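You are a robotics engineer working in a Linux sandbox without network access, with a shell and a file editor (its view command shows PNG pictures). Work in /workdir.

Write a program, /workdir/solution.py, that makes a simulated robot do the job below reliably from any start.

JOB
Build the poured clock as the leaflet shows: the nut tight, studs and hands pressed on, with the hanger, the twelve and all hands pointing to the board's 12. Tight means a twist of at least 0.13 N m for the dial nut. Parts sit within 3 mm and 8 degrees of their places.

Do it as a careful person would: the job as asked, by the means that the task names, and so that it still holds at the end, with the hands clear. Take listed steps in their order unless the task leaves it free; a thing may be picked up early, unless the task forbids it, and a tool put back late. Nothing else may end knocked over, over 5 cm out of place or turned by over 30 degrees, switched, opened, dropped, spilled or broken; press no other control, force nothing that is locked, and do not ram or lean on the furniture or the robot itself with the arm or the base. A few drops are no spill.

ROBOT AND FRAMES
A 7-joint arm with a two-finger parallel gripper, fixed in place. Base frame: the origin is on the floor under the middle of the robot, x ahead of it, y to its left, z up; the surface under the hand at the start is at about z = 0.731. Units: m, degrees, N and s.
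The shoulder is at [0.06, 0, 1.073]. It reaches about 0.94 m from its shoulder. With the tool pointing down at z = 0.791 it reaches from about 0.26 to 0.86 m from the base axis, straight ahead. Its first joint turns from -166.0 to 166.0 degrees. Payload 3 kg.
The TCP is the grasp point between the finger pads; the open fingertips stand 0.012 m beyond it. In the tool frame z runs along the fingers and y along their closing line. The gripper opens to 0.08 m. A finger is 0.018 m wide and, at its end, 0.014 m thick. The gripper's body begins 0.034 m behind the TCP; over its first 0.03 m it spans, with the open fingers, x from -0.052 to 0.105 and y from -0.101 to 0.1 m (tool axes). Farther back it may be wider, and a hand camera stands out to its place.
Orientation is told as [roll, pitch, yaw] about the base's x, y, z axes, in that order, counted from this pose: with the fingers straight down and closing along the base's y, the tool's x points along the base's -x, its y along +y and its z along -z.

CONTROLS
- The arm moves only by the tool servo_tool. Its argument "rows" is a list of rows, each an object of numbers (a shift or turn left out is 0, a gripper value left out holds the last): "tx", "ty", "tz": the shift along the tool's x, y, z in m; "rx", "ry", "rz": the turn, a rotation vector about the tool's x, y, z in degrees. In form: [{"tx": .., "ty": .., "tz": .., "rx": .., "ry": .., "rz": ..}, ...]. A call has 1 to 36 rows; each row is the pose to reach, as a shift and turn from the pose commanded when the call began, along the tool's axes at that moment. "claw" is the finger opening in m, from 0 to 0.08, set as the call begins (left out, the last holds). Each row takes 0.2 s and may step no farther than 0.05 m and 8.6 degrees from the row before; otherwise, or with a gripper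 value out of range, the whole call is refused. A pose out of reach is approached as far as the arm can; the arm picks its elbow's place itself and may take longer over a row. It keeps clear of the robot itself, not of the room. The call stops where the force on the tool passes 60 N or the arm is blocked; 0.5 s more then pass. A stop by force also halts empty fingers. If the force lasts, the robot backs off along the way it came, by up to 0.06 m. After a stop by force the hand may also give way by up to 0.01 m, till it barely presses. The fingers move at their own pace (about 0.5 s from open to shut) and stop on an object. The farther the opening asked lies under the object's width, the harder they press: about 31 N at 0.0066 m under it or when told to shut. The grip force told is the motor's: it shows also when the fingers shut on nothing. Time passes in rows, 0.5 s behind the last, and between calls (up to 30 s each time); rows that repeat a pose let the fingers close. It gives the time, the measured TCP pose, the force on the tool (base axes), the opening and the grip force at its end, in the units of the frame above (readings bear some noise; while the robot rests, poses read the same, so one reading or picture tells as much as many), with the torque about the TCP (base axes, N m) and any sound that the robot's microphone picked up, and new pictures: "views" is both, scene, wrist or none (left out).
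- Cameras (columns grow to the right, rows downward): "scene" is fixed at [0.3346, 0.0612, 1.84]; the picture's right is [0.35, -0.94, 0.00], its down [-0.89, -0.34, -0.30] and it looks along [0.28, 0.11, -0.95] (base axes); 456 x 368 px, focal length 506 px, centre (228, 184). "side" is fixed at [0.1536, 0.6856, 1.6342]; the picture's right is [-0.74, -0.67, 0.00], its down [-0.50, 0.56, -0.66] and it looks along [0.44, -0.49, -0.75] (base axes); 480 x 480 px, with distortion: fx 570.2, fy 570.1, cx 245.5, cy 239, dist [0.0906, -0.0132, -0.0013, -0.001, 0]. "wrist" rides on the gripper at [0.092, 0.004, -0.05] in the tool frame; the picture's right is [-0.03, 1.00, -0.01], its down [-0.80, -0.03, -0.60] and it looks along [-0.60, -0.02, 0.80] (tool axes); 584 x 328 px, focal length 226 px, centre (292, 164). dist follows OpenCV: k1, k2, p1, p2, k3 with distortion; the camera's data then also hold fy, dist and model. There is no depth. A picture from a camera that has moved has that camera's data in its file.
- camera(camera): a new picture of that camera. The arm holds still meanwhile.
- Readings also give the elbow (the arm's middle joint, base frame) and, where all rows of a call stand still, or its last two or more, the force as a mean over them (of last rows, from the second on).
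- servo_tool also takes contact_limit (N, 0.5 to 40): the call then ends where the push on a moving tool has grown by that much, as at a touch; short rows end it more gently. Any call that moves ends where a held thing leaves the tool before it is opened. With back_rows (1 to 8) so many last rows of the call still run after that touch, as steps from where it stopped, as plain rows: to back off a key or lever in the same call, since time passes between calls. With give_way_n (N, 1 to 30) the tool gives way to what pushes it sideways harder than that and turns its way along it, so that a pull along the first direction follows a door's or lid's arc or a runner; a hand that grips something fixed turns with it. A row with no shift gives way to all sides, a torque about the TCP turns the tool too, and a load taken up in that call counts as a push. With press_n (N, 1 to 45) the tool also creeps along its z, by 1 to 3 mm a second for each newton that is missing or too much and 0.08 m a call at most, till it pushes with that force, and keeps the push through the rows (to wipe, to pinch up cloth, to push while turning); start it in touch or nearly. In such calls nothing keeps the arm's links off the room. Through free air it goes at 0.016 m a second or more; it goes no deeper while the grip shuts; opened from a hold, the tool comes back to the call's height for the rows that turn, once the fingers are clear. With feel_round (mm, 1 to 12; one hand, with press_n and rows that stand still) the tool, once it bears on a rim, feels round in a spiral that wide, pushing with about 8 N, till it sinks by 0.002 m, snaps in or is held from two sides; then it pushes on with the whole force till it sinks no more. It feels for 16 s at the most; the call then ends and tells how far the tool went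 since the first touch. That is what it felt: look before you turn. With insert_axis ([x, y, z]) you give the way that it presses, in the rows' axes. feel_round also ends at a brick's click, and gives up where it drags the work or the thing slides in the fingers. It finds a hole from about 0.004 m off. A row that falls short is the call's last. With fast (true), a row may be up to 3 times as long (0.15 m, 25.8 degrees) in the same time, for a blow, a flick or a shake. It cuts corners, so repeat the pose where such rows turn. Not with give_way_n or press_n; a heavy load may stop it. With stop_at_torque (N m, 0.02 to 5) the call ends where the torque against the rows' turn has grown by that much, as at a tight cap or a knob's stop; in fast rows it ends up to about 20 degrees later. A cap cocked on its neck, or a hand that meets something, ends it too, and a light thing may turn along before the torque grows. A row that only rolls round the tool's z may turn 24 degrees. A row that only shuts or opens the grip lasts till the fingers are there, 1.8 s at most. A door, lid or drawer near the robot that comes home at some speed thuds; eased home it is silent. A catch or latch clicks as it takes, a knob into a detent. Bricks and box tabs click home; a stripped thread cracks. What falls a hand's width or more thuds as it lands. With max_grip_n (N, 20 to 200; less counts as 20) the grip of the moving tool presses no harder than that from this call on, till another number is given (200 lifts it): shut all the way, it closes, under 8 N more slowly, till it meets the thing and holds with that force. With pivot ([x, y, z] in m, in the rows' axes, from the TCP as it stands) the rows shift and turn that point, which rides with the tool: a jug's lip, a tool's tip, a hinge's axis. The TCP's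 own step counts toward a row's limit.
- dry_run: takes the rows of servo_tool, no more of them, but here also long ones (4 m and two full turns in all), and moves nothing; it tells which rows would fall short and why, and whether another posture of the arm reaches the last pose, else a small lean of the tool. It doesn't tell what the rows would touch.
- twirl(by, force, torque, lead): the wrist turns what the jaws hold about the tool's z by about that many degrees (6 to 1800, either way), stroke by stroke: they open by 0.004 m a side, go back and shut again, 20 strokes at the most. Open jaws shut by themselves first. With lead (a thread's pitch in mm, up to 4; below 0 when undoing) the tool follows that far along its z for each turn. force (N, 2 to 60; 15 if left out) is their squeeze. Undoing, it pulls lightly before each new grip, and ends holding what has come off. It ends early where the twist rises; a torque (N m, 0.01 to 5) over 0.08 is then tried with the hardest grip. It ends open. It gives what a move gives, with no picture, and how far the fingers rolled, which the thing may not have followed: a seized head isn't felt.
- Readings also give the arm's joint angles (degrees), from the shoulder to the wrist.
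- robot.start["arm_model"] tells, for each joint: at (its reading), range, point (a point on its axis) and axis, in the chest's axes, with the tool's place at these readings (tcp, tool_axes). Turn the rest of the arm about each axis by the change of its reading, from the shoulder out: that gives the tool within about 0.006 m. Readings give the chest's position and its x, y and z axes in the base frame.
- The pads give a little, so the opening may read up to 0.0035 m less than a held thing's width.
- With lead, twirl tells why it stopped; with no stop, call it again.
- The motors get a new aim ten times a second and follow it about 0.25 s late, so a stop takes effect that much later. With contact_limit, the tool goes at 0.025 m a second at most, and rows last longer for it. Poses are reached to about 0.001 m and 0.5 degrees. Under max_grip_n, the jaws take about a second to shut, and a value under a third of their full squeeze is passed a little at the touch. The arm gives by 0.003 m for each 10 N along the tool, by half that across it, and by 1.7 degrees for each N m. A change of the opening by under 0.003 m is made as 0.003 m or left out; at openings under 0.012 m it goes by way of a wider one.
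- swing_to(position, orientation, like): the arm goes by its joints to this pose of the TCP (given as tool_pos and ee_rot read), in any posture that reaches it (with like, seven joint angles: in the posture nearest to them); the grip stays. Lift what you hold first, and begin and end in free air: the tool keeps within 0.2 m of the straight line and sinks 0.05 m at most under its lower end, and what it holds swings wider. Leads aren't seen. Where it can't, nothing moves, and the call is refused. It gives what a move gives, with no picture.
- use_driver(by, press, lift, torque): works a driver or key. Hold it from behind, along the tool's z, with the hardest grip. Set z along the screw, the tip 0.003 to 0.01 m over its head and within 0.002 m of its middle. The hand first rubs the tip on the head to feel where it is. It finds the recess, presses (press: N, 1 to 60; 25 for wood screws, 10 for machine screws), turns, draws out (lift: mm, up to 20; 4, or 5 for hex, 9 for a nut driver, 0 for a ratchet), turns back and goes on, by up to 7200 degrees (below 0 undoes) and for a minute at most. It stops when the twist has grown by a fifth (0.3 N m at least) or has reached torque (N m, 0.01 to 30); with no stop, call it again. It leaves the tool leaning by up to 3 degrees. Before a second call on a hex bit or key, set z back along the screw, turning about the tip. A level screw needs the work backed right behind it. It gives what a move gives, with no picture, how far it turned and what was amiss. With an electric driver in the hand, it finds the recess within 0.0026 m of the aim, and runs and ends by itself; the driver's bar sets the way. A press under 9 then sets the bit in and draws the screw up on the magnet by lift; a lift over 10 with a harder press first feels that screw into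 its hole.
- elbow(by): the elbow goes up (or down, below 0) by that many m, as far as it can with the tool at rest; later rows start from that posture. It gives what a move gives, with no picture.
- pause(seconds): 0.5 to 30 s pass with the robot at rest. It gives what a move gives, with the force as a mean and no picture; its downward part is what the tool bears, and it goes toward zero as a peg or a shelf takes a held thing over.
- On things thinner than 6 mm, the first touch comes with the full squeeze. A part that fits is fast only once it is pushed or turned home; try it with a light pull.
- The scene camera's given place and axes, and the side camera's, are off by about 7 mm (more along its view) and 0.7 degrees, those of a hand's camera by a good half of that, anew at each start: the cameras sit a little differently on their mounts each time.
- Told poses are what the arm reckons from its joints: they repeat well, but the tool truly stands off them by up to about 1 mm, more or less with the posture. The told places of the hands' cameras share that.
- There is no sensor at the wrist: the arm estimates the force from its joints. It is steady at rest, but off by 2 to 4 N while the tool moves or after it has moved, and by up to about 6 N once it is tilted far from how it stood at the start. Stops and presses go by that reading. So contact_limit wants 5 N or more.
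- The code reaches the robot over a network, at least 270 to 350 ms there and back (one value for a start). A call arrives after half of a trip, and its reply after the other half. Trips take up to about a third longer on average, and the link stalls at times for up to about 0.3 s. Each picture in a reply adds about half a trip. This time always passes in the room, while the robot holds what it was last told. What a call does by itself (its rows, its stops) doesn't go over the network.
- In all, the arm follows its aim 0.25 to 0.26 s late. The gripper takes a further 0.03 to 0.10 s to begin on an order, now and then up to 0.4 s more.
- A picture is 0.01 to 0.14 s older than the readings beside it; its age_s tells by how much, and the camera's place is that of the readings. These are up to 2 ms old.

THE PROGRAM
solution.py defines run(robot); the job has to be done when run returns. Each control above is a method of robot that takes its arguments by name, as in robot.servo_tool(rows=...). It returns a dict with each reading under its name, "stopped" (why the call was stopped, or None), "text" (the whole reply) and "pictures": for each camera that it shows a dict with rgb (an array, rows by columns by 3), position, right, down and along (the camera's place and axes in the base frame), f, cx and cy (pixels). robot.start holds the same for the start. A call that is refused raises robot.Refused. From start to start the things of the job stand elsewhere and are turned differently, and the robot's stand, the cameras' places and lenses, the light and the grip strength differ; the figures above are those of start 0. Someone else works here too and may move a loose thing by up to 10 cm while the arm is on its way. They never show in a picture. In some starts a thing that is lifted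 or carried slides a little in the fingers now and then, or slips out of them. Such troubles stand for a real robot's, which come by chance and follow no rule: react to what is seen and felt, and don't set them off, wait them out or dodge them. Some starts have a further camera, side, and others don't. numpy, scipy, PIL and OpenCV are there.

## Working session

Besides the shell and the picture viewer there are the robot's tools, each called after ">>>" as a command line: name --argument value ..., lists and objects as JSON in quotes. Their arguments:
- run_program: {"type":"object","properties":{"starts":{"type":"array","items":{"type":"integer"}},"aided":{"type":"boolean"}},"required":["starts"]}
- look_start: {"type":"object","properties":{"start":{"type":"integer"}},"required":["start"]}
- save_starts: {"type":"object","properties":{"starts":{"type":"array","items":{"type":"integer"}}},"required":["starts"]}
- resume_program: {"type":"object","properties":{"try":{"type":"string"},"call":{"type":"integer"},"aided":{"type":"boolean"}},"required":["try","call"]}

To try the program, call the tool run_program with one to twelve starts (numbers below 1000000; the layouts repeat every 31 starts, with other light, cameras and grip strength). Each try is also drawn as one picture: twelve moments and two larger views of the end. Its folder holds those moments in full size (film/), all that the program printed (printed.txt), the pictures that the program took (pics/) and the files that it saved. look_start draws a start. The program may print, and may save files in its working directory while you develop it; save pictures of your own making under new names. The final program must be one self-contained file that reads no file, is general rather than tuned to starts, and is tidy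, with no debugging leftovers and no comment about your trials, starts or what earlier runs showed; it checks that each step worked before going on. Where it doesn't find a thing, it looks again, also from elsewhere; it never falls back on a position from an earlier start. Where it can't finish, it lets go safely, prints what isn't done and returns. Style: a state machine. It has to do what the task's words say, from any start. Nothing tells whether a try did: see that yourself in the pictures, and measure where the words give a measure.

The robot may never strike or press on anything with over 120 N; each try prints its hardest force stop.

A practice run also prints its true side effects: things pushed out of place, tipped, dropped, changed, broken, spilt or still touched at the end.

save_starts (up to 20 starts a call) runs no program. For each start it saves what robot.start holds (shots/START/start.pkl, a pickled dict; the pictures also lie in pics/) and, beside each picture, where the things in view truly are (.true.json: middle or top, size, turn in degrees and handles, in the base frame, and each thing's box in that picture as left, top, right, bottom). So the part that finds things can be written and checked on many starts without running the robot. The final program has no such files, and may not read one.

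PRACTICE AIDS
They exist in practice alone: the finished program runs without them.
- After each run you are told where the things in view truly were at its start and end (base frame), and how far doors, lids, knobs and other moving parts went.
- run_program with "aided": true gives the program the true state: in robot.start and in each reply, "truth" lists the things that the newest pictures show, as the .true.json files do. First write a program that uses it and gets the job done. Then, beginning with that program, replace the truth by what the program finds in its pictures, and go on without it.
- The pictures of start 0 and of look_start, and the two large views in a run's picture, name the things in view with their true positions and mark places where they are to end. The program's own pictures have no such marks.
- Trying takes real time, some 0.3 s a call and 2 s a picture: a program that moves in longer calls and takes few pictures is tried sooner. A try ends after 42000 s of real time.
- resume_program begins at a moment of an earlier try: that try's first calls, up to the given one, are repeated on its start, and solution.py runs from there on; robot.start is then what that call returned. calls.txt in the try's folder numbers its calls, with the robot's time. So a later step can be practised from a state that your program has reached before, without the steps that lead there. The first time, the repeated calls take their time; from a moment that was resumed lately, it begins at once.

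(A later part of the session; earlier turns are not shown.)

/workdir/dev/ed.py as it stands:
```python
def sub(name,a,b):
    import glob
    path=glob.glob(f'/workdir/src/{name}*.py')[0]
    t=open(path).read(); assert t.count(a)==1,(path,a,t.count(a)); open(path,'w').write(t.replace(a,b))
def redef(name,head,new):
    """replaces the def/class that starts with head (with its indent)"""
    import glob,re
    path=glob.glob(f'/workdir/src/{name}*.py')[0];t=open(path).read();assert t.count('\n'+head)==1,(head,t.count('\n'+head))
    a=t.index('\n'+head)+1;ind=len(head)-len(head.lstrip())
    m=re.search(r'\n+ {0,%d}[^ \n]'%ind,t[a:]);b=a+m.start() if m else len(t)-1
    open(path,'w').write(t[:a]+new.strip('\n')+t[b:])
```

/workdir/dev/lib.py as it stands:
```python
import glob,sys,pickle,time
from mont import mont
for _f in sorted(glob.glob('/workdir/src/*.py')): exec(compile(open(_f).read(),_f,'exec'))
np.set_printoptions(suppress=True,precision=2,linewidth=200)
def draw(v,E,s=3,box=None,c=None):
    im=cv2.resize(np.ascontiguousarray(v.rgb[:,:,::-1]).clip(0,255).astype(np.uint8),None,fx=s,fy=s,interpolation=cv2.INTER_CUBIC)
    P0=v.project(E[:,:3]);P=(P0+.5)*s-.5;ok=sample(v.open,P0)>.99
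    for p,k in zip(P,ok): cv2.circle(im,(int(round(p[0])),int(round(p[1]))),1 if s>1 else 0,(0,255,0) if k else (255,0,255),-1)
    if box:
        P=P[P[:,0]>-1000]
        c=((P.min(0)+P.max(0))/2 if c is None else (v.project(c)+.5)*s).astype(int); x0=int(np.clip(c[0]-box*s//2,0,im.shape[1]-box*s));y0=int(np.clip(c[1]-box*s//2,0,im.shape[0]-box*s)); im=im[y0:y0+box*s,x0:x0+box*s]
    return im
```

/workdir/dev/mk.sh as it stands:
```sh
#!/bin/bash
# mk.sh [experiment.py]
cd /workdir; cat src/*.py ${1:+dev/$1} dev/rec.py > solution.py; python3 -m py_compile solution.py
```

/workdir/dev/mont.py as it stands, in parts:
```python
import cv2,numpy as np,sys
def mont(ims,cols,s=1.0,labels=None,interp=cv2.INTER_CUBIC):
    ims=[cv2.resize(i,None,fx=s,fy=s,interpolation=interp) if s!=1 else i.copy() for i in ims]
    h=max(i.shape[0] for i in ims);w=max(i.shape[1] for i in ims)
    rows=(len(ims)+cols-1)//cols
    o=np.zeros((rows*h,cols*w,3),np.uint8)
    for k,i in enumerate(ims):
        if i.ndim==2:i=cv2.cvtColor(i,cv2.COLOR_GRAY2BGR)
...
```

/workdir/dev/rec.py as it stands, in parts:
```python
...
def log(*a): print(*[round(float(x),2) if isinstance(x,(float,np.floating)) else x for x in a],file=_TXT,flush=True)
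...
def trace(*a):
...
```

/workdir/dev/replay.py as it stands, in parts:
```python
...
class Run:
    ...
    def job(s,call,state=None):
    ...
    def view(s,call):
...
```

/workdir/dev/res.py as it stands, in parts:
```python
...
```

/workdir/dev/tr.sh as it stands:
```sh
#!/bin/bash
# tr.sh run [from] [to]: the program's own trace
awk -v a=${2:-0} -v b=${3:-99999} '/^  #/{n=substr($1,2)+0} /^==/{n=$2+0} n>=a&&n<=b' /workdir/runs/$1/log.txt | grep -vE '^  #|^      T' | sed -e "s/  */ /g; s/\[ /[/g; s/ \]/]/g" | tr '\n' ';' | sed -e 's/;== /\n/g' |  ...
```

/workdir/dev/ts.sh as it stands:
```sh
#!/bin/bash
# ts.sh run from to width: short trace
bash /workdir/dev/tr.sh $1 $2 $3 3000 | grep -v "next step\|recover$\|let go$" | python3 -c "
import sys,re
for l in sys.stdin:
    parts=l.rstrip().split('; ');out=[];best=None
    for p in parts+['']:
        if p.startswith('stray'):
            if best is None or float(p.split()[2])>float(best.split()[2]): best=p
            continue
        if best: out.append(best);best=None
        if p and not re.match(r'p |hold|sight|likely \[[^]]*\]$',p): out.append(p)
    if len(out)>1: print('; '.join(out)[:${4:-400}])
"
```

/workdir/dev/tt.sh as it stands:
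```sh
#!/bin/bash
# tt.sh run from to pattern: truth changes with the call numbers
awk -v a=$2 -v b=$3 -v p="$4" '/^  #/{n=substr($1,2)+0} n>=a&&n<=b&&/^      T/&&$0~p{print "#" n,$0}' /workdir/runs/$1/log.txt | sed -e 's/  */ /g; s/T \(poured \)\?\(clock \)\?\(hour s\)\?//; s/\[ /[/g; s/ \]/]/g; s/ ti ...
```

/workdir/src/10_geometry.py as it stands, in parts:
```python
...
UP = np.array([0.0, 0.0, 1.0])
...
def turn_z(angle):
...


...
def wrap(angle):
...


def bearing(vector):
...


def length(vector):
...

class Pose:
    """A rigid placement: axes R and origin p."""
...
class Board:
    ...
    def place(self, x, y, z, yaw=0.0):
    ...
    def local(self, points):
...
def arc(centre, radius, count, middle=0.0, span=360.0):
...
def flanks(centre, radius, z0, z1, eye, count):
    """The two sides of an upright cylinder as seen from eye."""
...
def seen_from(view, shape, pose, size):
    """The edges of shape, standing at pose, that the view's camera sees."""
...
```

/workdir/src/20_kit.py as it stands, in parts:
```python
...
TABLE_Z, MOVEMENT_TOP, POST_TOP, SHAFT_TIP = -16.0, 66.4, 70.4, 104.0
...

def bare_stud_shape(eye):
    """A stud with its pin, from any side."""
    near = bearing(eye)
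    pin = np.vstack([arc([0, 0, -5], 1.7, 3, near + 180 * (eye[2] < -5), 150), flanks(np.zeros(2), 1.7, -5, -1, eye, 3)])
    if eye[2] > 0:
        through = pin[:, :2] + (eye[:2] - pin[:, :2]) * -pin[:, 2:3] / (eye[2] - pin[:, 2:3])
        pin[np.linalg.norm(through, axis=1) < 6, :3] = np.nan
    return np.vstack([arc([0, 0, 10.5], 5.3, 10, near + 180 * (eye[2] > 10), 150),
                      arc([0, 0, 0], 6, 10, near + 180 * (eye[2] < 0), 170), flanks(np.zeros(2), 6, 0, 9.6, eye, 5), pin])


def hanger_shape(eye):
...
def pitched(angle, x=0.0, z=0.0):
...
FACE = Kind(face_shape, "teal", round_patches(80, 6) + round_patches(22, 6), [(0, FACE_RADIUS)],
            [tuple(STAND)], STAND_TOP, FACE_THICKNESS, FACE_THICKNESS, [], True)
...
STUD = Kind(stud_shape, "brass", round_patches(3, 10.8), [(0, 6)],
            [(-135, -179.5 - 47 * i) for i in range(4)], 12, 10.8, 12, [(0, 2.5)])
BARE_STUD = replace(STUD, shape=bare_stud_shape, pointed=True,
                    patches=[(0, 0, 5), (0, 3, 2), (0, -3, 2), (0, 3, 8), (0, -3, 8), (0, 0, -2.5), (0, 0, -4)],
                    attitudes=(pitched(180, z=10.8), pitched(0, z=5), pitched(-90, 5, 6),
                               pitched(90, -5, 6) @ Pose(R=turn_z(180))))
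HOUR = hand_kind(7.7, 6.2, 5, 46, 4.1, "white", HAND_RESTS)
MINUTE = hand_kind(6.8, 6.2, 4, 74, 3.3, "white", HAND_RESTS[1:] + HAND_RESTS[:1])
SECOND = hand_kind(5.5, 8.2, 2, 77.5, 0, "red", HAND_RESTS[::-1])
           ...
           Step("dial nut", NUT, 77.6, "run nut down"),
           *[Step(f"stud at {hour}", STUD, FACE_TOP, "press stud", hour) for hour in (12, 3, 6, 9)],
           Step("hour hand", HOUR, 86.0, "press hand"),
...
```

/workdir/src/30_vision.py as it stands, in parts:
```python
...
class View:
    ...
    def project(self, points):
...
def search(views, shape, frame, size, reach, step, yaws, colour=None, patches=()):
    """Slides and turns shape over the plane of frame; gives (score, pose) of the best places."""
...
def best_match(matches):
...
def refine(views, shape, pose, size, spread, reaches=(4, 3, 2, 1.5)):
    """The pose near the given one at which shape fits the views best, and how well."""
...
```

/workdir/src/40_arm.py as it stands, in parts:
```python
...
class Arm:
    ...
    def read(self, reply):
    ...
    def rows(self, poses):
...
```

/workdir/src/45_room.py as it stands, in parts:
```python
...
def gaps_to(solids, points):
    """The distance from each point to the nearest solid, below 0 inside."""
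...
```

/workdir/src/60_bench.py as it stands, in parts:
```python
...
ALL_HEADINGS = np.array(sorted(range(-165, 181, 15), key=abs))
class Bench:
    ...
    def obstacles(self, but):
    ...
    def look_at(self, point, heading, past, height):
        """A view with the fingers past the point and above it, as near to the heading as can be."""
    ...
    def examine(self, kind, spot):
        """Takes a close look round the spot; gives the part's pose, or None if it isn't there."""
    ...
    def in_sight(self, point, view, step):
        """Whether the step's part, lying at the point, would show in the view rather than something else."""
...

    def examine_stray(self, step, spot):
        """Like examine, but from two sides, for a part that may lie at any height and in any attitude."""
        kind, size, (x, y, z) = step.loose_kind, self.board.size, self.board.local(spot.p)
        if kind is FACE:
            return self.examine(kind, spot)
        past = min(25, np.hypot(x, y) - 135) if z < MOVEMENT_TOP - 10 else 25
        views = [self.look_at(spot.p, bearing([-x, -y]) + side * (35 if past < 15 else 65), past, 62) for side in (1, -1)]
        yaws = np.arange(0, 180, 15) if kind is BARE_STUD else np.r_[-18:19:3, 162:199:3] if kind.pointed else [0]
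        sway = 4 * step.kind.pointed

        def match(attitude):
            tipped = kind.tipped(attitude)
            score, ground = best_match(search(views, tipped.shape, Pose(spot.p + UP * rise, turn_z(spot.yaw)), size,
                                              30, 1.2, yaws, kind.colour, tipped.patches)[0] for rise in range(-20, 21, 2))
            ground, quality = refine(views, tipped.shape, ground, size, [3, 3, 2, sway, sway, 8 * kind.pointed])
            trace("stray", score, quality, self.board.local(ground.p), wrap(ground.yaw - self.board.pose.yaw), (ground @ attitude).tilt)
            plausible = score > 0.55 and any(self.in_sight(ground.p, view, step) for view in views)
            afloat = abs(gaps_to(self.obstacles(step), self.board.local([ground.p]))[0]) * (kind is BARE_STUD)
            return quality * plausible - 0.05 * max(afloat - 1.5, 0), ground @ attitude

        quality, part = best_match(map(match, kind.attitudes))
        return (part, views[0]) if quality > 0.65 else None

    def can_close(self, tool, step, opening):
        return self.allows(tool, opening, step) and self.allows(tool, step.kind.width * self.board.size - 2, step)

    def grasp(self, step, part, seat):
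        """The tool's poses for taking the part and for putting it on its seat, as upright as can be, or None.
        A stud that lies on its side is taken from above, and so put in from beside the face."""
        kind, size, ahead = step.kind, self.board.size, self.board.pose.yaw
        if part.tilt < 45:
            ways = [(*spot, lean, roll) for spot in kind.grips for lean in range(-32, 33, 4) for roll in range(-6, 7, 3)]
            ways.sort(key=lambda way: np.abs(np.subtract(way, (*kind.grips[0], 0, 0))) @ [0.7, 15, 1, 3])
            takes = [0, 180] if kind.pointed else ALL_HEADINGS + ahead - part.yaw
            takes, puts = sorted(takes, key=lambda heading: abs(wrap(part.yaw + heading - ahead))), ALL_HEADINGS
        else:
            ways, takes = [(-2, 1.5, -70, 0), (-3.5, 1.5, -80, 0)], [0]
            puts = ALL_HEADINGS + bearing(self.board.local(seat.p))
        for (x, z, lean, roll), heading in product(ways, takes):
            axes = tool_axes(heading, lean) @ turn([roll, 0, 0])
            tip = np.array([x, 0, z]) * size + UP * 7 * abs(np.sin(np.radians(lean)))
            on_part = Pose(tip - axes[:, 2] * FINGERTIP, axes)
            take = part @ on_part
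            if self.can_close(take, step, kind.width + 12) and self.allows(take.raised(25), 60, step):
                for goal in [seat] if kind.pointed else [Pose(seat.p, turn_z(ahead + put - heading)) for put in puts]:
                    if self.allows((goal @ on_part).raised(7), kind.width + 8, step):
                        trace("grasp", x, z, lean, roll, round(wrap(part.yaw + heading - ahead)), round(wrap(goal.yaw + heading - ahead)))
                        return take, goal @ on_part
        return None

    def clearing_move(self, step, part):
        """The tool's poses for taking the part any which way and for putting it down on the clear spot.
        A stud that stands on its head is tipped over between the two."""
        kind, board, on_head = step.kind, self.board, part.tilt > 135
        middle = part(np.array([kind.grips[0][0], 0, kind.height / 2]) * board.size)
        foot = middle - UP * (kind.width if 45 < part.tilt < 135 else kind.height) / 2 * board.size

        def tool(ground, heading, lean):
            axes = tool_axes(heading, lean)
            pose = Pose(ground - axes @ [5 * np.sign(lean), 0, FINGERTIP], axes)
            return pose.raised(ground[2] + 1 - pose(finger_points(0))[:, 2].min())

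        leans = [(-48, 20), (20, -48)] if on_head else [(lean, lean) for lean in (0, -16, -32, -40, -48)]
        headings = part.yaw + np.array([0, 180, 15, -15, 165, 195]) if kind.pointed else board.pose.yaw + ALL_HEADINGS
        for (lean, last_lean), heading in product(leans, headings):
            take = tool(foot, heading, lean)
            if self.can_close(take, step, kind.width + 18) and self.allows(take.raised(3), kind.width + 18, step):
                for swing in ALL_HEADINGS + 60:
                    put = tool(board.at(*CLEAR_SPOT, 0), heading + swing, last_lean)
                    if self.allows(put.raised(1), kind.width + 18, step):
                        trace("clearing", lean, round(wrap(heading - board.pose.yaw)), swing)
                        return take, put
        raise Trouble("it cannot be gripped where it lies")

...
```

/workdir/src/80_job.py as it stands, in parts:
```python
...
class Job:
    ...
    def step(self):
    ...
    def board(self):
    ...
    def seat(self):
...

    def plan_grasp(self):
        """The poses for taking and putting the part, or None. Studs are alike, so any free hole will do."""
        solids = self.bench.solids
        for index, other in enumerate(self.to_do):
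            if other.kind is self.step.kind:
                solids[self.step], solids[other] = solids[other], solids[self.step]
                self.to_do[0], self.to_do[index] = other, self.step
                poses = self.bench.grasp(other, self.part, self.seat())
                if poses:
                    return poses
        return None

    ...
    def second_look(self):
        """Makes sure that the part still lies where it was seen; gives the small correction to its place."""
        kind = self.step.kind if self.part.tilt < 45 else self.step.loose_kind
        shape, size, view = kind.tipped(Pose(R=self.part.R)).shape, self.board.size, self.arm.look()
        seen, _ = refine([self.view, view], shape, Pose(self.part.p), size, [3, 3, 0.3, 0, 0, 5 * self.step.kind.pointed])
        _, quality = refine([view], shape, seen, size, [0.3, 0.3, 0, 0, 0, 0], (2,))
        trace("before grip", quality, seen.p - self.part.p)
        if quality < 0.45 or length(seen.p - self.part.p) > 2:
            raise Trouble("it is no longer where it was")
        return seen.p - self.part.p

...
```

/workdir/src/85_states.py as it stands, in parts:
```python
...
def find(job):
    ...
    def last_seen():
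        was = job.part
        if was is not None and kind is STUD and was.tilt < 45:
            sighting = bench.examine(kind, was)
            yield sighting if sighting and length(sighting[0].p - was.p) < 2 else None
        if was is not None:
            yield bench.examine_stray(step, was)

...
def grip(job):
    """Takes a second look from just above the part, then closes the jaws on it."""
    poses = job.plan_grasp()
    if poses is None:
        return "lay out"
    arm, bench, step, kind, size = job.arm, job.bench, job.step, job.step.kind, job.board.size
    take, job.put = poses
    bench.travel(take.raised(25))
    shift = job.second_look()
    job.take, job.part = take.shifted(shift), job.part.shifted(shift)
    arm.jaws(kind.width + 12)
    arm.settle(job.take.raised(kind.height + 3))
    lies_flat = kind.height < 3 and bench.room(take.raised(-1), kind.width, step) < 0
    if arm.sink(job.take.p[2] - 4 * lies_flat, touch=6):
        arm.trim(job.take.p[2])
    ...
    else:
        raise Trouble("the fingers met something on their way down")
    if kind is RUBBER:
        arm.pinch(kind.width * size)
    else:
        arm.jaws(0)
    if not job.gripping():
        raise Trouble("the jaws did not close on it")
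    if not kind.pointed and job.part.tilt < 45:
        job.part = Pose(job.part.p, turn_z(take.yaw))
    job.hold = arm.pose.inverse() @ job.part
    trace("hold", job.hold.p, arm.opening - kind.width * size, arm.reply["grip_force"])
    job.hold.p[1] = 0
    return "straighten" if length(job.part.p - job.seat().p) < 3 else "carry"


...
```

>>> resume_program --try "029_start8" --call 223 --aided true

```text
start 8: the program ran to its end; ended at 1609 s after 552 calls; force stops 0; side effects: none; picture: runs/037_start8/film.png
truly, at the start (base frame, m): clock hanger middle [0.695, 0.453, 0.764], turned -49.0 degrees; rubber washer middle [0.618, 0.384, 0.763], turned -49.0 degrees; poured clock face middle [0.924, 0.104, 0.801], turned -50.0 degrees; brass washer middle [0.579, 0.428, 0.762], turned -28.0 degrees; dial nut middle [0.564, 0.336, 0.761], turned 141.0 degrees; hour stud middle [0.748, 0.069, 0.76], turned -98.0 degrees; hour stud middle [0.778, 0.036, 0.76], turned -83.0 degrees; hour stud middle [0.807, 0.002, 0.76], turned 117.0 degrees; hour stud middle [0.837, -0.032, 0.76], turned -126.0 degrees; hour hand middle [0.482, 0.412, 0.762], turned -60.0 degrees; minute hand middle [0.583, 0.503, 0.762], turned 121.0 degrees; second hand middle [0.491, 0.514, 0.764], turned -49.0 degrees; clock movement middle [0.732, 0.283, 0.819], turned -49.0 degrees
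truly, at the end (base frame, m): poured clock face middle [0.732, 0.284, 0.815], turned -49.0 degrees; dial nut middle [0.732, 0.283, 0.823], turned 27.0 degrees; hour stud middle [0.688, 0.334, 0.821], turned -102.0 degrees; hour stud middle [0.761, 0.113, 0.752], turned 150.0 degrees; hour stud middle [0.783, 0.328, 0.821], turned 120.0 degrees; hour stud middle [0.688, 0.101, 0.752], turned -17.0 degrees; hour hand middle [0.482, 0.412, 0.762], turned -60.0 degrees; minute hand middle [0.583, 0.503, 0.762], turned 121.0 degrees; second hand middle [0.491, 0.514, 0.764], turned -49.0 degrees; clock movement middle [0.732, 0.283, 0.819], turned -49.0 degrees; clock work board middle [0.718, 0.27, 0.772], turned -49.0 degrees; clock leaflet middle [0.913, 0.441, 0.864], turned -49.0 degrees
dial nut: done
stud at 12, carry: dropped on purpose
stud at 9: done
stud at 12, carry: dropped on purpose
stud at 12: done
stud at 3, carry: dropped on purpose
stud at 6, carry: a move was out of reach in row 1 (row 1: joint 2, 5 at its end (1 is at the shoulder); short by 0.004 m and 1.0 degrees)
stud at 6, carry: a move was out of reach in row 1 (row 1: joint 2, 5 at its end (1 is at the shoulder); short by 0.004 m and 1.0 degrees)
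stud at 6, recover: a move was stopped in row 21: the held thing left the tool; the commanded pose is now the measured one
stud at 6, find: it is nowhere to be seen
stud at 3, find: it is nowhere to be seen
Not done: stud at 3, stud at 6, hour hand, minute hand, second hand
```

```bash
cd /workdir && bash dev/ts.sh 037_start8 235 900 | head -50
```

```text
243 stud at 12 : find; examine 0.61 0.24 [-141.4 -181. 12.] -180.0; stray 0.59 0.33 [-134.2 -178.8 -3.] -135.0 180.0; likely [-170 -90 0] 0.48@-133,-181; likely [-170 -270 0] 1.09@-43,-260 0.48@-135,-180 0.44@-121,-222; stray 1.08 0.77 [-43.5 -260.5 0.5] 0.0 180.0
261 stud at 9 : lay out; clearing -48 120 135
273 stud at 9 : find; stray 0.78 0.78 [-154.8 -120.7 0.9] 73.46 90.0
279 stud at 9 : grip; grasp -2 1.5 -70 0 73 89; before grip 0.77 [-0.1 -0.2 -0.2]
288 stud at 9 : carry; in hand 0.85 0.36 -0.0
294 stud at 9 : lower; lowered [-0.3 -0.9 1.2] 1.2 [-0.5 -0.6 1.9]
309 stud at 9 : check; check 1.09 0.9 [-0.2 0.3 -0.3] -0.33
313 stud at 12 : find; examine 0.57 0.24 [-141.2 -181. 12.] 0.0; examine 1.09 0.97 [-135.1 -226.9 12.] 0.0
317 stud at 12 : grip; grasp 0 2.5 0 0 0 0; before grip 0.91 [0.1 -0. 0.1]
325 stud at 12 : carry; TROUBLE carry dropped on purpose
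334 stud at 12 : find; examine 0.52 0.21 [-141. -226.9 12.1] -180.0; stray 0.56 0.27 [-134.1 -225.2 -2.6] -135.0 180.0; likely [-170 -270 0] 0.98@-95,-157 0.53@-133,-180 0.48@-136,-227; stray 0.94 0.55 [-96. -157.1 -3.] -0.0 0.0; likely [-170 -90 0] 0.92@-95,-156 0.51@-128,-184; stray 0.55 0.61 [-95.7 -156.4 0.5] 161.44 90.0; likely [30 -270 0] 0.91@-96,-156; stray 0.89 0.54 [-96.1 -157.1 0.3] 0.0
426 stud at 12 : grip; grasp 0 2.5 0 0 0 0; before grip 0.88 [0. 0. 0.1]
434 stud at 12 : carry; in hand 0.75 2.61 -0.0
440 stud at 12 : lower; lowered [-0.2 0.4 5.7] 5.7 [0.4 0.1 2.9] ; felt [-1.7 0.3 0.5] stopped in row 2: it sank and bears again, or is held from two sides; the commanded pose is now the measured one; lowered [-1.5 0.3 0.3] 0.3 [-3.3 -2.7 3.6] snap
452 stud at 12 : check; check 1.09 0.88 [0.1 0.1 0.2] 0.27
456 stud at 3 : find; examine 0.56 0.21 [-140.9 -228.4 12.] 0.0; examine 0.54 0.24 [-141.1 -275.2 12.] 0.0; examine 1.11 1.0 [-135.1 -322. 12.] 0.0
462 stud at 3 : grip; grasp 0 2.5 0 0 0 0; before grip 0.85 [0.2 0.1 0.1]
470 stud at 3 : carry; TROUBLE carry dropped on purpose
479 stud at 3 : find; examine 0.42 0.21 [-142.8 -320.6 12.] -180.0; stray 0.37 0.3 [-137.8 -334.5 6.5] 179.84 90.0; likely [-170 -270 0] 1.05@-32,-282 0.99@-95,-157 0.51@-128,-175 0.46@-136,-274 0.43@-144,-247; stray 1.1 0.74 [-32.7 -283.2 -3.2] -0.0 0.0
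495 stud at 6 : lay out; clearing -48 150 105
507 stud at 6 : find; stray 0.81 0.68 [-164. -122. 0.4] 76.86 90.0
513 stud at 6 : grip; grasp -2 1.5 -70 0 77 -180; before grip 0.87 [0.1 -0.2 -0.]
522 stud at 6 : carry; in hand 1.0 0.65 -0.0; TROUBLE carry a move was out of reach in row 1 (row 1: joint 2, 5 at its end (1 is at the shoulder); short by 0.004 m and 1.0 degrees)
534 stud at 6 : find; stray 0.69 0.75 [-162.8 -120.5 0.3] -107.3 90.0
539 stud at 6 : grip; grasp -2 1.5 -70 0 44 -180; before grip 0.9 [0.2 -0.1 -0.1]
548 stud at 6 : carry; in hand 0.85 -0.76 -0.0; TROUBLE carry a move was out of reach in row 1 (row 1: joint 2, 5 at its end (1 is at the shoulder); short by 0.004 m and 1.0 degrees)
554 stud at 6 : recover; TROUBLE recover a move was stopped in row 21: the held thing left the tool; the commanded pose is now the measured one
558 stud at 6 : find; stray 0.66 0.64 [-156.1 -117.3 0.4] 103.62 90.0; likely [-170 -90 0] 0.96@-95,-157 0.82@-158,-116 0.46@-128,-184; stray 0.72 0.59 [-156.3 -117.3 0.8] 104.64 90.0; likely [-170 -270 0] 0.99@-95,-157 0.47@-128,-175 0.43@-136,-274; stray 0.92 0.59 [-96.1 -157.8 0.3] 0.0 180.0; likely [-70. 0. 0.] 0.74@-158,-115 0.44@-36,28; stray 0.61 0.61 [-156. -116.9 0.3] 119.17 90.0; likely 
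659 stud at 6 : find; stray 0.62 0.66 [-156.2 -117. 0.4] 105.92 90.0
664 stud at 3 : lay out; clearing 0 0 60
673 stud at 3 : find; stray 1.02 0.6 [-159. -115.1 -4.4] 62.04 0.0; likely [-170 -90 0] 1.04@-160,-115 0.93@-95,-157 0.49@-133,-181; stray 0.66 0.55 [-160.4 -114.1 0.1] 147.82 90.0; likely [-70. 0. 0.] 0.67@-161,-112 0.42@-35,28; stray 0.64 0.62 [-160.4 -114.3 -0.6] 144.72 90.0; likely [-170 -270 0] 0.99@-95,-157 0.48@-128,-175 0.42@-132,-273; stray 0.92 0.54 [-96.1 -157.8 0.4] -0.0 180.0; likely 
```

```bash
cd /workdir/dev && bash tt.sh 037_start8 236 680 stud | tr ';' '\n' | awk '$5+0<12 || $4+0<12 && 0' | head -0; grep -n "stray" ../runs/037_start8/log.txt | wc -l; cat > t16.py <<'E'
from replay import *
import lib,re
def cases(run):
    R=Run(run);t=open(f'/workdir/runs/{run}/log.txt').read().split('\n');cams=[];out=[];last=None
    for l in t:
        m=re.match(r'  #(\d+) camera',l)
        if m: cams.append(int(m[1]))
        if l.startswith('  stray') and cams[-1]!=last:
            last=cams[-1];j=R.job(last-1)
            if j.step.kind is not STUD: continue
            xy=np.array([float(x) for x in l.split('[')[1].split(']')[0].split()])
            T=[x for i in cams[-2:] for x in R.L[i-R.off][2].get('truth',[]) if x['name']=='hour stud']
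            T=[x for x in T if length(j.board.local(np.array(x['centre'])*1000)[:2]-xy[:2])<12]
            out.append((last,j,[R.view(c) for c in cams[-2:]],xy,T[0] if T else None))
    return out
if __name__=='__main__':
    ims=[];lab=[];seen=set()
    for c,j,views,xy,T in cases(sys.argv[1]):
        if not T: continue
        key=(tuple(T['centre']),T['yaw'])
        if key in seen: continue
        seen.add(key);b=j.board;print(c,b.local(np.array(T['centre'])*1000),T['tilt'],round(wrap(T['yaw']+90-b.pose.yaw)),T['size'],(np.array(T['foot_top_z'])*1000-b.pose.p[2])/b.size)
        for v in views:
            p=v.project(np.array(T['centre'])*1000).astype(int);ims.append(cv2.resize(v.rgb[p[1]-25:p[1]+25,p[0]-25:p[0]+25,::-1].astype(np.uint8),None,fx=4,fy=4,interpolation=cv2.INTER_CUBIC));lab.append(str(c))
    cv2.imwrite('/workdir/v/a.png',mont(ims,6,1,lab))
E
OMP_NUM_THREADS=1 python3 t16.py 037_start8
```

```text
148
261 [ -43.44 -259.97    7.51] 180 9 [0.011, 0.011, 0.015] [ 0.15 15.92]
279 [-153.77 -117.62    6.46] 90 -105 [0.011, 0.011, 0.015] [-1.96 14.87]
350 [ -94.75 -153.63    6.46] 46 -161 [0.011, 0.011, 0.015] [-5.11 18.03]
383 [ 0.24 72.02 79.04] 0 -53 [0.011, 0.011, 0.015] [71.68 86.4 ]
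495 [ -32.58 -281.43    7.51] 180 76 [0.011, 0.011, 0.015] [ 0.15 15.92]
513 [-162.93 -118.82    6.46] 90 -103 [0.011, 0.011, 0.015] [-0.91 13.82]
539 [-162.24 -118.03    6.46] 90 -103 [0.011, 0.011, 0.015] [-0.91 12.77]
563 [-156.5  -114.66    6.46] 46 -24 [0.011, 0.011, 0.015] [-3.01 16.98]
678 [-161.05 -113.48    6.46] 47 32 [0.011, 0.011, 0.015] [-4.06 16.98]
```

View /workdir/v/a.png

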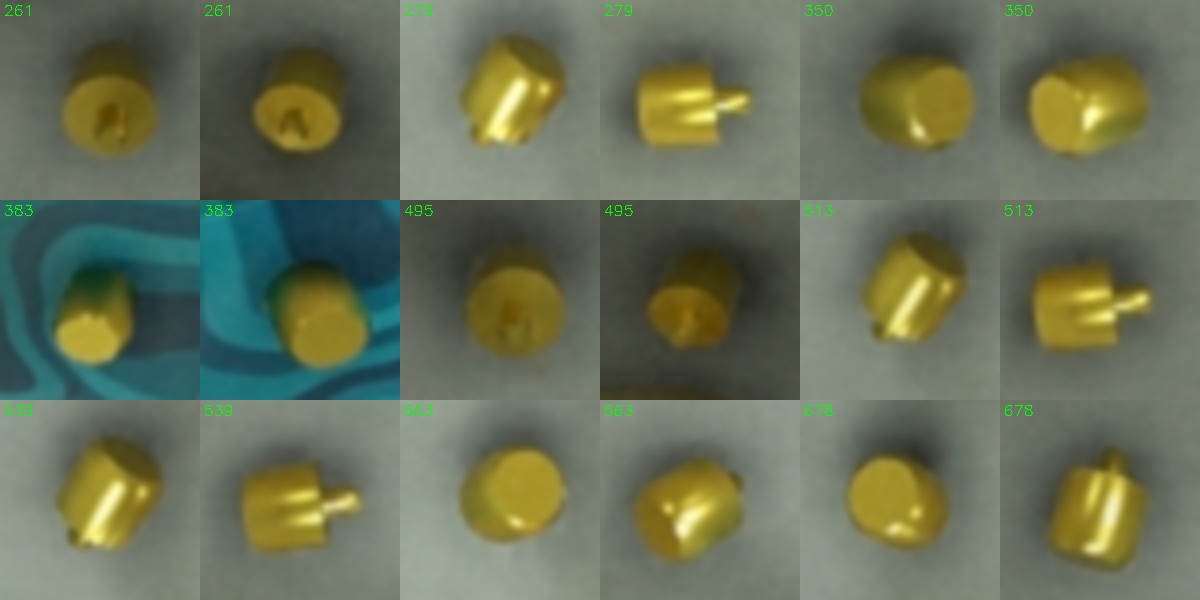

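```bash
cd /workdir/dev && cat > /tmp/e.py <<'E'
from ed import *
sub('20','''                    attitudes=(pitched(180, z=10.8), pitched(0, z=5), pitched(-90, 5, 6),
                               pitched(90, -5, 6) @ Pose(R=turn_z(180))))
''','''                    attitudes=(pitched(180, z=10.8), pitched(0, z=5),
                               *[Pose(R=turn_z(yaw)) @ fallen for fallen in (pitched(-90, 5, 6), pitched(-46, 3.7, 4.3))
                                 for yaw in (0, 180)]))
''')
E
PYTHONPATH=. python3 /tmp/e.py; cat > t17.py <<'E'
from t16 import *
ims=[];lab=[];seen=set()
for run in sys.argv[1:]:
  for c,j,views,xy,T in cases(run):
    key=(tuple(T['centre']),T['yaw']) if T else tuple(np.round(xy[:2]/20))
    if key in seen: continue
    seen.add(key);b=j.board;it=iter(views);j.bench.look_at=lambda *a:next(it);rows=[]
    lib.trace=lambda *a:rows.append('%.2f/%.2f@%.0f'%(a[1],a[2],a[3][2]))
    t0=time.time();r=j.bench.examine_stray(j.step,b.place(xy[0],xy[1],76*(xy[2]>50)))
    print(c,T and T['tilt'],*rows,r and (round(r[0].tilt),T and (r[0]([0,0,2.8])-np.array(T['centre'])*1000).round(1)),'%.0fs'%(time.time()-t0))
    if r:
        for v in views: ims.append(draw(v,np.nan_to_num(seen_from(v,bare_stud_shape,r[0],b.size),nan=-9999),4,50,r[0]([0,0,4])));lab.append(str(c))
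cv2.imwrite('/workdir/v/a.png',mont(ims[:18],6,1,lab))
E
OMP_NUM_THREADS=1 python3 t17.py 037_start8
```

```text
251 None 0.59/0.32@-3 0.65/0.20@-6 0.48/0.24@6 0.45/0.31@6 0.83/0.24@4 0.89/0.24@4 None 3s
261 180 1.08/0.77@0 1.12/0.67@-3 0.74/0.54@0 0.77/0.68@0 0.97/0.46@0 0.98/0.34@3 (180, array([ 0.3, -0.4,  1.3])) 3s
279 90 0.92/0.40@2 0.93/0.47@-2 0.82/0.80@1 0.56/0.44@-6 0.99/0.49@-2 0.98/0.53@-2 (90, array([ 0.3, -0.8,  0.6])) 3s
342 None 0.54/0.29@-3 0.62/0.25@-6 0.45/0.22@6 0.42/0.24@6 0.79/0.22@5 0.83/0.25@4 None 3s
350 46 0.93/0.54@0 0.93/0.57@-3 0.70/0.54@1 0.54/0.54@0 1.07/0.83@0 1.06/0.42@-0 (46, array([ 0.5, -0.4,  0.3])) 3s
383 0 1.06/0.60@75 1.10/0.79@71 0.69/0.65@75 0.85/0.41@77 0.94/0.39@76 0.99/0.60@75 None 3s
395 None 0.96/0.53@2 1.03/0.52@-1 0.52/0.43@5 0.56/0.43@1 0.89/0.48@2 0.90/0.52@3 None 3s
487 None 0.50/0.27@-2 0.55/0.32@-6 0.39/0.22@10 0.37/0.28@5 0.74/0.33@5 0.79/0.29@4 None 3s
495 180 1.08/0.71@0 1.10/0.74@-3 0.70/0.59@3 0.74/0.51@3 0.94/0.58@1 0.91/0.36@2 (180, array([ 1.1, -1.2,  1.2])) 3s
513 90 0.92/0.46@-3 0.94/0.52@-3 0.83/0.74@1 0.61/0.53@-5 0.98/0.49@-2 0.99/0.48@-2 (90, array([ 0.1, -1. ,  0.3])) 3s
539 90 0.92/0.40@1 0.96/0.53@-4 0.82/0.76@0 0.60/0.41@-0 0.99/0.51@-2 1.00/0.45@-2 (90, array([ 0.2, -0.1,  0.1])) 3s
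563 46 0.99/0.45@0 1.02/0.53@-3 0.64/0.59@0 0.61/0.49@0 1.07/0.65@-0 1.02/0.46@-1 (46, array([ 1. , -0. , -0.1])) 3s
678 47 1.00/0.49@-0 1.02/0.60@-4 0.68/0.59@0 0.64/0.47@-0 1.02/0.78@0 0.98/0.43@-0 (46, array([ 0.1, -0.2,  0.3])) 3s
```

View /workdir/v/a.png

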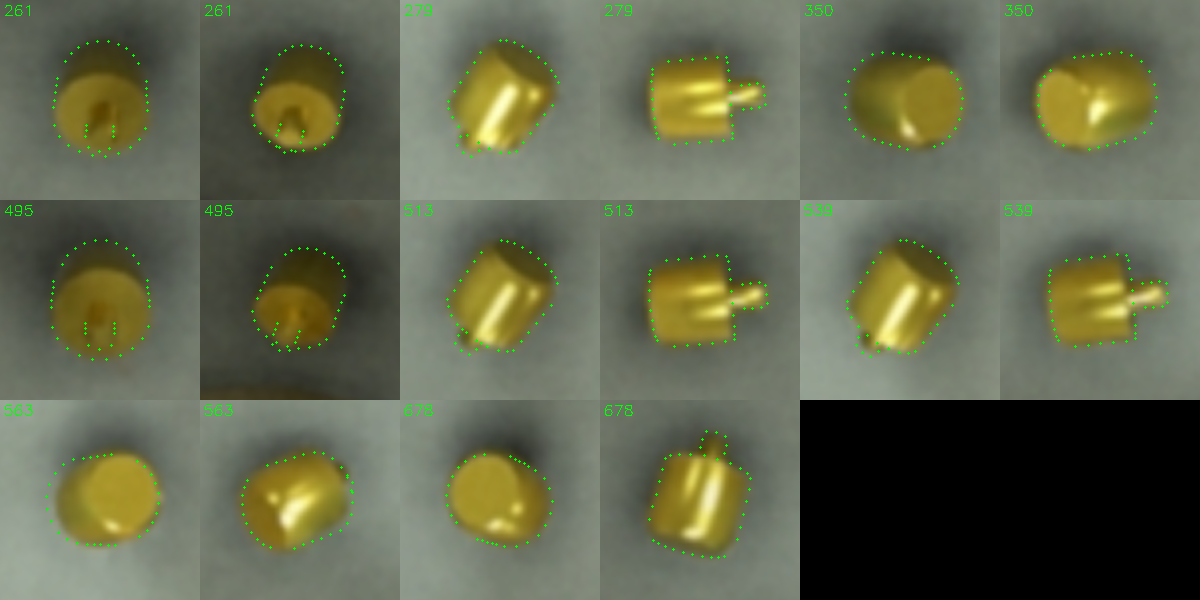

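```bash
cd /workdir/dev && cat > /tmp/e.py <<'E'
from ed import *
redef('60','    def examine_stray(','''
    def examine_stray(self, step, spot):
        """Like examine, but from two sides, for a part that may lie at any height and in any attitude."""
        kind, size, (x, y, z) = step.loose_kind, self.board.size, self.board.local(spot.p)
        if kind is FACE:
            return self.examine(kind, spot)
        past = min(25, np.hypot(x, y) - 135) if z < MOVEMENT_TOP - 10 else 25
        apart = 35 if past < 15 else 65
        views = [self.look_at(spot.p, bearing([-x, -y]) + side * apart, past, 62) for side in (1, -1)]
        yaws = np.arange(0, 180, 15) if kind is BARE_STUD else np.r_[-18:19:3, 162:199:3] if kind.pointed else [0]
        sway = 4 * step.kind.pointed

        def match(attitude):
            tipped = kind.tipped(attitude)
            score, ground = best_match(search(views, tipped.shape, Pose(spot.p + UP * rise, turn_z(spot.yaw)), size,
                                              30, 1.2, yaws, kind.colour, tipped.patches)[0]
                                       for rise in range(-20, 21, 2))
            ground, _ = refine(views, tipped.shape, ground, size, [3, 3, 2, sway, sway, 8 * kind.pointed])
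            quality = np.mean([refine([view], tipped.shape, ground, size, [1, 1, 0, 0, 0, 0], (2, 1.5))[1]
                               for view in views])
            trace("stray", score, quality, self.board.local(ground.p), wrap(ground.yaw - self.board.pose.yaw), (ground @ attitude).tilt)
            plausible = score > 0.55 and any(self.in_sight(ground.p, view, step) for view in views)
            afloat = abs(gaps_to(self.obstacles(step), self.board.local([ground.p]))[0]) * (kind is BARE_STUD)
            return quality * plausible - 0.08 * max(afloat - 1.2, 0), ground @ attitude

        quality, part = best_match(map(match, kind.attitudes))
        return (part, views[0]) if quality > 0.62 else None
''')
sub('60','''        if part.tilt < 45:
            ways = [''','''        if part.tilt < 60:
            ways = [''')
sub('60','''[0, 180] if kind.pointed else ALL_HEADINGS + ahead - part.yaw''','''[0, 180] if kind.pointed or part.tilt > 25 else ALL_HEADINGS + ahead - part.yaw''')
sub('80','''self.step.kind if self.part.tilt < 45 else''','''self.step.kind if self.part.tilt < 25 else''')
sub('85','''if not kind.pointed and job.part.tilt < 45:''','''if not kind.pointed and job.part.tilt < 25:''')
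sub('85','''kind is STUD and was.tilt < 45:''','''kind is STUD and was.tilt < 25:''')
sub('60','''kind.width if 45 < part.tilt < 135''','''kind.width if 35 < part.tilt < 135''')
sub('20','(12, 3, 6, 9)','(12, 6, 3, 9)')
redef('80','    def plan_grasp(','''
    def take_last_stud(self):
        """Goes on with the last stud's hole instead: the hand can reach it from the side."""
        index = max(index for index, step in enumerate(self.to_do) if step.kind is STUD)
        first, last, solids = self.step, self.to_do[index], self.bench.solids
        self.to_do[0], self.to_do[index] = last, first
        solids[first], solids[last] = solids[last], solids[first]
''')
sub('85','''    poses = job.plan_grasp()
    if poses is None:
        return "lay out"
    arm, bench, step, kind, size = job.arm, job.bench, job.step, job.step.kind, job.board.size
''','''    if job.step.kind is STUD and job.part.tilt > 25:
        job.take_last_stud()
    arm, bench, step, kind, size = job.arm, job.bench, job.step, job.step.kind, job.board.size
    poses = bench.grasp(step, job.part, job.seat())
    if poses is None:
        return "lay out"
''')
E
PYTHONPATH=. python3 /tmp/e.py; OMP_NUM_THREADS=1 python3 t17.py 037_start8
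```

```text
251 None 0.59/0.32@-3 0.65/0.20@-6 0.48/0.24@6 0.45/0.31@6 0.83/0.25@4 0.89/0.25@4 None 3s
261 180 1.08/0.76@0 1.12/0.67@-3 0.74/0.60@0 0.77/0.71@0 0.97/0.49@0 0.98/0.35@3 (180, array([ 0.3, -0.4,  1.3])) 3s
279 90 0.92/0.40@2 0.93/0.48@-2 0.82/0.78@1 0.56/0.50@-6 0.99/0.52@-2 0.98/0.54@-2 (90, array([ 0.3, -0.8,  0.6])) 3s
342 None 0.54/0.28@-3 0.62/0.25@-6 0.45/0.22@6 0.42/0.24@6 0.79/0.25@5 0.83/0.30@4 None 3s
350 46 0.93/0.53@0 0.93/0.53@-3 0.70/0.50@1 0.54/0.55@0 1.07/0.78@0 1.06/0.56@-0 (46, array([ 0.5, -0.4,  0.3])) 3s
383 0 1.06/0.64@75 1.10/0.80@71 0.69/0.66@75 0.85/0.41@77 0.94/0.41@76 0.99/0.62@75 None 3s
395 None 0.96/0.59@2 1.03/0.53@-1 0.52/0.43@5 0.56/0.47@1 0.89/0.51@2 0.90/0.52@3 None 3s
487 None 0.50/0.27@-2 0.55/0.32@-6 0.39/0.22@10 0.37/0.33@5 0.74/0.31@5 0.79/0.25@4 None 3s
495 180 1.08/0.68@0 1.10/0.72@-3 0.70/0.58@3 0.74/0.49@3 0.94/0.60@1 0.91/0.36@2 (180, array([ 1.1, -1.2,  1.2])) 3s
513 90 0.92/0.46@-3 0.94/0.50@-3 0.83/0.78@1 0.61/0.54@-5 0.98/0.51@-2 0.99/0.48@-2 (90, array([ 0.1, -1. ,  0.3])) 3s
539 90 0.92/0.44@1 0.96/0.60@-4 0.82/0.79@0 0.60/0.45@-0 0.99/0.43@-2 1.00/0.45@-2 (90, array([ 0.2, -0.1,  0.1])) 3s
563 46 0.99/0.46@0 1.02/0.53@-3 0.64/0.63@0 0.61/0.59@0 1.07/0.68@-0 1.02/0.53@-1 (46, array([ 1. , -0. , -0.1])) 3s
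678 47 1.00/0.59@-0 1.02/0.62@-4 0.68/0.60@0 0.64/0.55@-0 1.02/0.78@0 0.98/0.46@-0 (46, array([ 0.1, -0.2,  0.3])) 3s
```

```bash
cd /workdir/dev && cat > /tmp/e.py <<'E'
from ed import *
sub('60','''            ground, _ = refine(views, tipped.shape, ground, size, [3, 3, 2, sway, sway, 8 * kind.pointed])
            quality = np.mean([refine([view], tipped.shape, ground, size, [1, 1, 0, 0, 0, 0], (2, 1.5))[1]
                               for view in views])
''','''            ground, quality = refine(views, tipped.shape, ground, size, [3, 3, 2, sway, sway, 8 * kind.pointed])
''')
E
PYTHONPATH=. python3 /tmp/e.py; sed -e 's/^    t0=time.time();/    for v in views: l=np.log(v.rgb+8);v.vivid=(100+K*(l-l.mean(2,keepdims=True))+W*(v.rgb-100)).astype(np.float32)\n    t0=time.time();/' -e '1a import os;K,W=map(float,os.environ["KW"].split())' t17.py > t18.py; for kw in "120 0" "200 0.5"; do KW="$kw" OMP_NUM_THREADS=1 python3 t18.py 037_start8 | grep -v "^[0-9]* None" | sed 's/[01]\.[0-9]*\///g; s/array//'; KW="$kw" OMP_NUM_THREADS=1 python3 t18.py 035_start8 | sed 's/[01]\.[0-9]*\///g; s/array//'; echo; done
```

```text
261 180 0.62@1 0.55@-3 0.51@1 0.49@4 0.42@0 0.41@1 None 3s
279 90 0.35@0 0.50@-4 0.68@0 0.38@1 0.48@-3 0.48@-1 (90, ([ 0.2, -1. ,  0. ])) 4s
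350 46 0.37@1 0.45@-3 0.36@1 0.36@1 0.67@1 0.46@0 (46, ([ 0.2, -1.2,  0.8])) 3s
383 0 0.55@76 0.61@72 0.49@75 0.44@76 0.34@76 0.52@75 None 3s
495 180 0.45@0 0.49@-3 0.33@2 0.39@2 0.40@0 0.39@-0 None 3s
513 90 0.50@1 0.48@-2 0.64@1 0.36@1 0.44@1 0.49@-1 (90, ([ 0.2, -1. ,  1.1])) 3s
539 90 0.44@-0 0.43@-1 0.69@0 0.39@-2 0.40@0 0.37@-1 (90, ([-0. ,  0.1,  0.1])) 3s
563 46 0.41@0 0.45@-4 0.35@4 0.42@-0 0.56@-1 0.43@-1 None 3s
678 47 0.54@1 0.50@-3 0.42@0 0.39@-0 0.48@-2 0.38@-1 None 3s
279 0 0.62@16 0.67@13 0.35@17 0.36@15 0.58@15 0.43@9 (0, ([ 0.1, -0.6,  0.9])) 3s
293 90 0.38@-0 0.47@-3 0.61@0 0.36@1 0.34@-0 0.41@-0 None 3s

261 180 0.68@1 0.55@-3 0.55@1 0.58@1 0.41@0 0.43@1 (180, ([ 0.5, -0.3,  1.9])) 3s
279 90 0.42@-1 0.53@-2 0.66@0 0.34@-2 0.51@-3 0.48@-1 (90, ([ 0. , -1. ,  0.2])) 3s
350 46 0.46@1 0.45@-3 0.38@1 0.34@1 0.64@1 0.37@0 (46, ([ 0.1, -1. ,  0.7])) 3s
383 0 0.53@75 0.59@72 0.60@74 0.37@77 0.34@76 0.55@75 None 3s
495 180 0.42@-0 0.48@-3 0.36@2 0.44@2 0.40@0 0.34@3 None 3s
513 90 0.50@0 0.48@-2 0.65@1 0.45@1 0.46@-0 0.47@-1 (90, ([ 0.1, -1. ,  0.6])) 3s
539 90 0.50@2 0.40@-2 0.66@0 0.39@-2 0.45@-2 0.40@-1 (90, ([ 0. , -0.1,  0. ])) 3s
563 46 0.44@-0 0.50@-4 0.49@-0 0.38@2 0.57@-1 0.39@-1 None 3s
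678 47 0.55@1 0.48@-3 0.46@0 0.32@0 0.63@-1 0.32@-1 (46, ([-0.2, -0. , -0.5])) 3s
279 0 0.58@16 0.63@12 0.54@15 0.54@14 0.52@15 0.44@14 (0, ([-0.3, -1. , -0.1])) 3s
293 90 0.49@0 0.43@-3 0.62@0 0.41@-2 0.48@-2 0.46@-2 (90, ([ 0.6, -0.3,  0.2])) 3s
```

```bash
cd /workdir/dev && cat > t19.py <<'E'
from t16 import *
C=[];seen=set();lib.trace=lambda *a:None
for run in sys.argv[1:]:
  for c,j,views,xy,T in cases(run):
    if not T or (tuple(T['centre']),T['yaw']) in seen: continue
    seen.add((tuple(T['centre']),T['yaw']));b=j.board;it=iter(views);j.bench.look_at=lambda *a:next(it)
    r=j.bench.examine_stray(j.step,b.place(xy[0],xy[1],76*(xy[2]>50)))
    if r: C.append((views,r[0],b.size))
def mk(r,top,rt,side,pr,pl,z0):
    def shape(eye):
        near = bearing(eye)
        pin = np.vstack([arc([0, 0, -pl], pr, 3, near + 180 * (eye[2] < -5), 150), flanks(np.zeros(2), pr, -pl, -1, eye, 3)])
        if eye[2] > 0:
            through = pin[:, :2] + (eye[:2] - pin[:, :2]) * -pin[:, 2:3] / (eye[2] - pin[:, 2:3])
            pin[np.linalg.norm(through, axis=1) < 6, :3] = np.nan
        return np.vstack([arc([0, 0, top], rt, 10, near + 180 * (eye[2] > 10), 150),
                      arc([0, 0, z0], r, 10, near + 180 * (eye[2] < 0), 170), flanks(np.zeros(2), r, z0, side, eye, 5), pin])
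    return shape
def q(p): return [refine(v,mk(*p),P,s,[2,2,2,2,2,0],(3,2,1.5))[1] for v,P,s in C]
p=np.array([6,10.5,5.3,9.6,1.7,5,0.]);best=np.mean(q(p));print(best,np.round(q(p),2))
for st in(.3,.3,.15):
  for i in range(6):
    for d in(st,-st):
        p2=p.copy();p2[i]+=d;v=np.mean(q(p2))
        if v>best+.003: p,best=p2,v;break
  print(p,best)
print(np.round(q(p),2))
E
OMP_NUM_THREADS=1 python3 t19.py 037_start8 035_start8 032_start17
```

```text
0.8069072986983435 [0.76 0.81 0.83 0.69 0.78 0.76 0.67 0.84 0.98 0.76 1.  ]
[ 5.7 10.2  5.   9.6  1.4  5.   0. ] 0.9217712680399248
[ 5.7 10.2  5.   9.6  1.4  5.   0. ] 0.9217712680399248
[ 5.7 10.2  5.   9.6  1.4  5.   0. ] 0.9217712680399248
[0.79 0.97 0.97 0.74 0.96 0.96 0.87 0.93 1.   0.96 0.98]
```

```bash
cd /workdir/dev && cat > /tmp/e.py <<'E'
from ed import *
redef('20','def bare_stud_shape(','''
def bare_stud_shape(eye):
    """A stud with its pin, from any side."""
    near, axis = bearing(eye), np.zeros(2)
    pin = np.vstack([arc([0, 0, -5], 1.4, 3, near + 180 * (eye[2] < -5), 150), flanks(axis, 1.4, -5, -1, eye, 3)])
    if eye[2] > 0:
        through = pin[:, :2] + (eye[:2] - pin[:, :2]) * -pin[:, 2:3] / (eye[2] - pin[:, 2:3])
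        pin[np.linalg.norm(through, axis=1) < 5.7, :3] = np.nan
    return np.vstack([arc([0, 0, 10.2], 5, 10, near + 180 * (eye[2] > 10), 150), flanks(axis, 5.7, 0, 9.6, eye, 5),
                      arc([0, 0, 0], 5.7, 10, near + 180 * (eye[2] < 0), 170), pin])
''')
sub('60','if quality > 0.62 else None','if quality > 0.65 else None')
E
PYTHONPATH=. python3 /tmp/e.py; OMP_NUM_THREADS=1 python3 t17.py 037_start8 | sed 's/[01]\.[0-9]*\///g; s/array//'; EXP=x4.py python3 res.py 029_start8 223
```

```text
251 None 0.28@-3 0.27@-6 0.22@7 0.28@6 0.23@4 0.30@4 None 3s
261 180 0.81@1 0.82@-3 0.64@1 0.60@1 0.42@3 0.40@1 (180, ([ 0.3, -0.6,  1.4])) 3s
279 90 0.49@1 0.60@-2 0.96@1 0.40@-5 0.57@-2 0.55@-1 (90, ([ 0.3, -1. ,  0.5])) 3s
342 None 0.31@-2 0.27@-5 0.20@6 0.22@6 0.24@5 0.30@4 None 3s
350 46 0.51@1 0.60@-2 0.49@1 0.30@0 0.98@1 0.62@0 (46, ([ 0.4, -0.7,  0.7])) 3s
383 0 0.81@75 0.94@72 0.68@75 0.56@78 0.44@74 0.73@75 None 3s
395 None 0.46@3 0.57@-0 0.42@5 0.36@3 0.54@3 0.51@4 None 3s
487 None 0.26@-0 0.30@-6 0.18@3 0.30@5 0.34@5 0.29@4 None 3s
495 180 0.79@1 0.84@-3 0.73@3 0.60@3 0.48@1 0.28@4 (180, ([ 0.8, -1.3,  1.4])) 3s
513 90 0.46@1 0.52@-2 0.92@1 0.49@-5 0.52@-2 0.49@-0 (90, ([ 0.5, -1.2,  0.5])) 3s
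539 90 0.49@-3 0.52@-3 0.93@1 0.46@-1 0.52@-2 0.53@-2 (90, ([ 0.4, -0.3,  0.4])) 3s
563 46 0.40@1 0.52@-3 0.57@1 0.54@3 0.94@0 0.49@0 (46, ([ 0.7, -0.5,  0.4])) 3s
678 47 0.62@1 0.53@-2 0.73@2 0.66@2 0.91@1 0.68@1 (46, ([ 0.1, -0.3,  0.6])) 3s
resume [223, 'next step']
```

>>> resume_program --try "029_start8" --call 223 --aided true

```text
start 8: the program ran to its end; ended at 1157 s after 344 calls; force stops 0; side effects: none; picture: runs/038_start8/film.png
truly, at the start (base frame, m): clock hanger middle [0.695, 0.453, 0.764], turned -49.0 degrees; rubber washer middle [0.618, 0.384, 0.763], turned -49.0 degrees; poured clock face middle [0.924, 0.104, 0.801], turned -50.0 degrees; brass washer middle [0.579, 0.428, 0.762], turned -28.0 degrees; dial nut middle [0.564, 0.336, 0.761], turned 141.0 degrees; hour stud middle [0.748, 0.069, 0.76], turned -98.0 degrees; hour stud middle [0.778, 0.036, 0.76], turned -83.0 degrees; hour stud middle [0.807, 0.002, 0.76], turned 117.0 degrees; hour stud middle [0.837, -0.032, 0.76], turned -126.0 degrees; hour hand middle [0.482, 0.412, 0.762], turned -60.0 degrees; minute hand middle [0.583, 0.503, 0.762], turned 121.0 degrees; second hand middle [0.491, 0.514, 0.764], turned -49.0 degrees; clock movement middle [0.732, 0.283, 0.819], turned -49.0 degrees
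truly, at the end (base frame, m): poured clock face middle [0.734, 0.284, 0.815], turned -48.0 degrees; dial nut middle [0.733, 0.283, 0.823], turned 28.0 degrees; hour stud middle [0.688, 0.333, 0.821], turned 96.0 degrees; hour stud middle [0.885, 0.12, 0.752], turned 171.0 degrees; hour stud middle [0.684, 0.238, 0.821], turned 129.0 degrees; hour stud middle [0.838, -0.031, 0.76], turned -126.0 degrees; hour hand middle [0.483, 0.412, 0.762], turned -60.0 degrees; minute hand middle [0.584, 0.503, 0.762], turned 121.0 degrees; second hand middle [0.492, 0.514, 0.764], turned -49.0 degrees; clock movement middle [0.733, 0.283, 0.819], turned -49.0 degrees; clock work board middle [0.719, 0.271, 0.772], turned -49.0 degrees
dial nut: done
stud at 12, carry: dropped on purpose
stud at 9: done
stud at 6, carry: dropped on purpose
stud at 6: done
stud at 3, carry: dropped on purpose
stud at 3, lay out: it cannot be gripped where it lies
stud at 3, lay out: it cannot be gripped where it lies
stud at 3, lay out: it cannot be gripped where it lies
stud at 3, lay out: it cannot be gripped where it lies
stud at 3, lay out: it cannot be gripped where it lies
stud at 3, lay out: it cannot be gripped where it lies
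Not done: stud at 3, stud at 12, hour hand, minute hand, second hand
```

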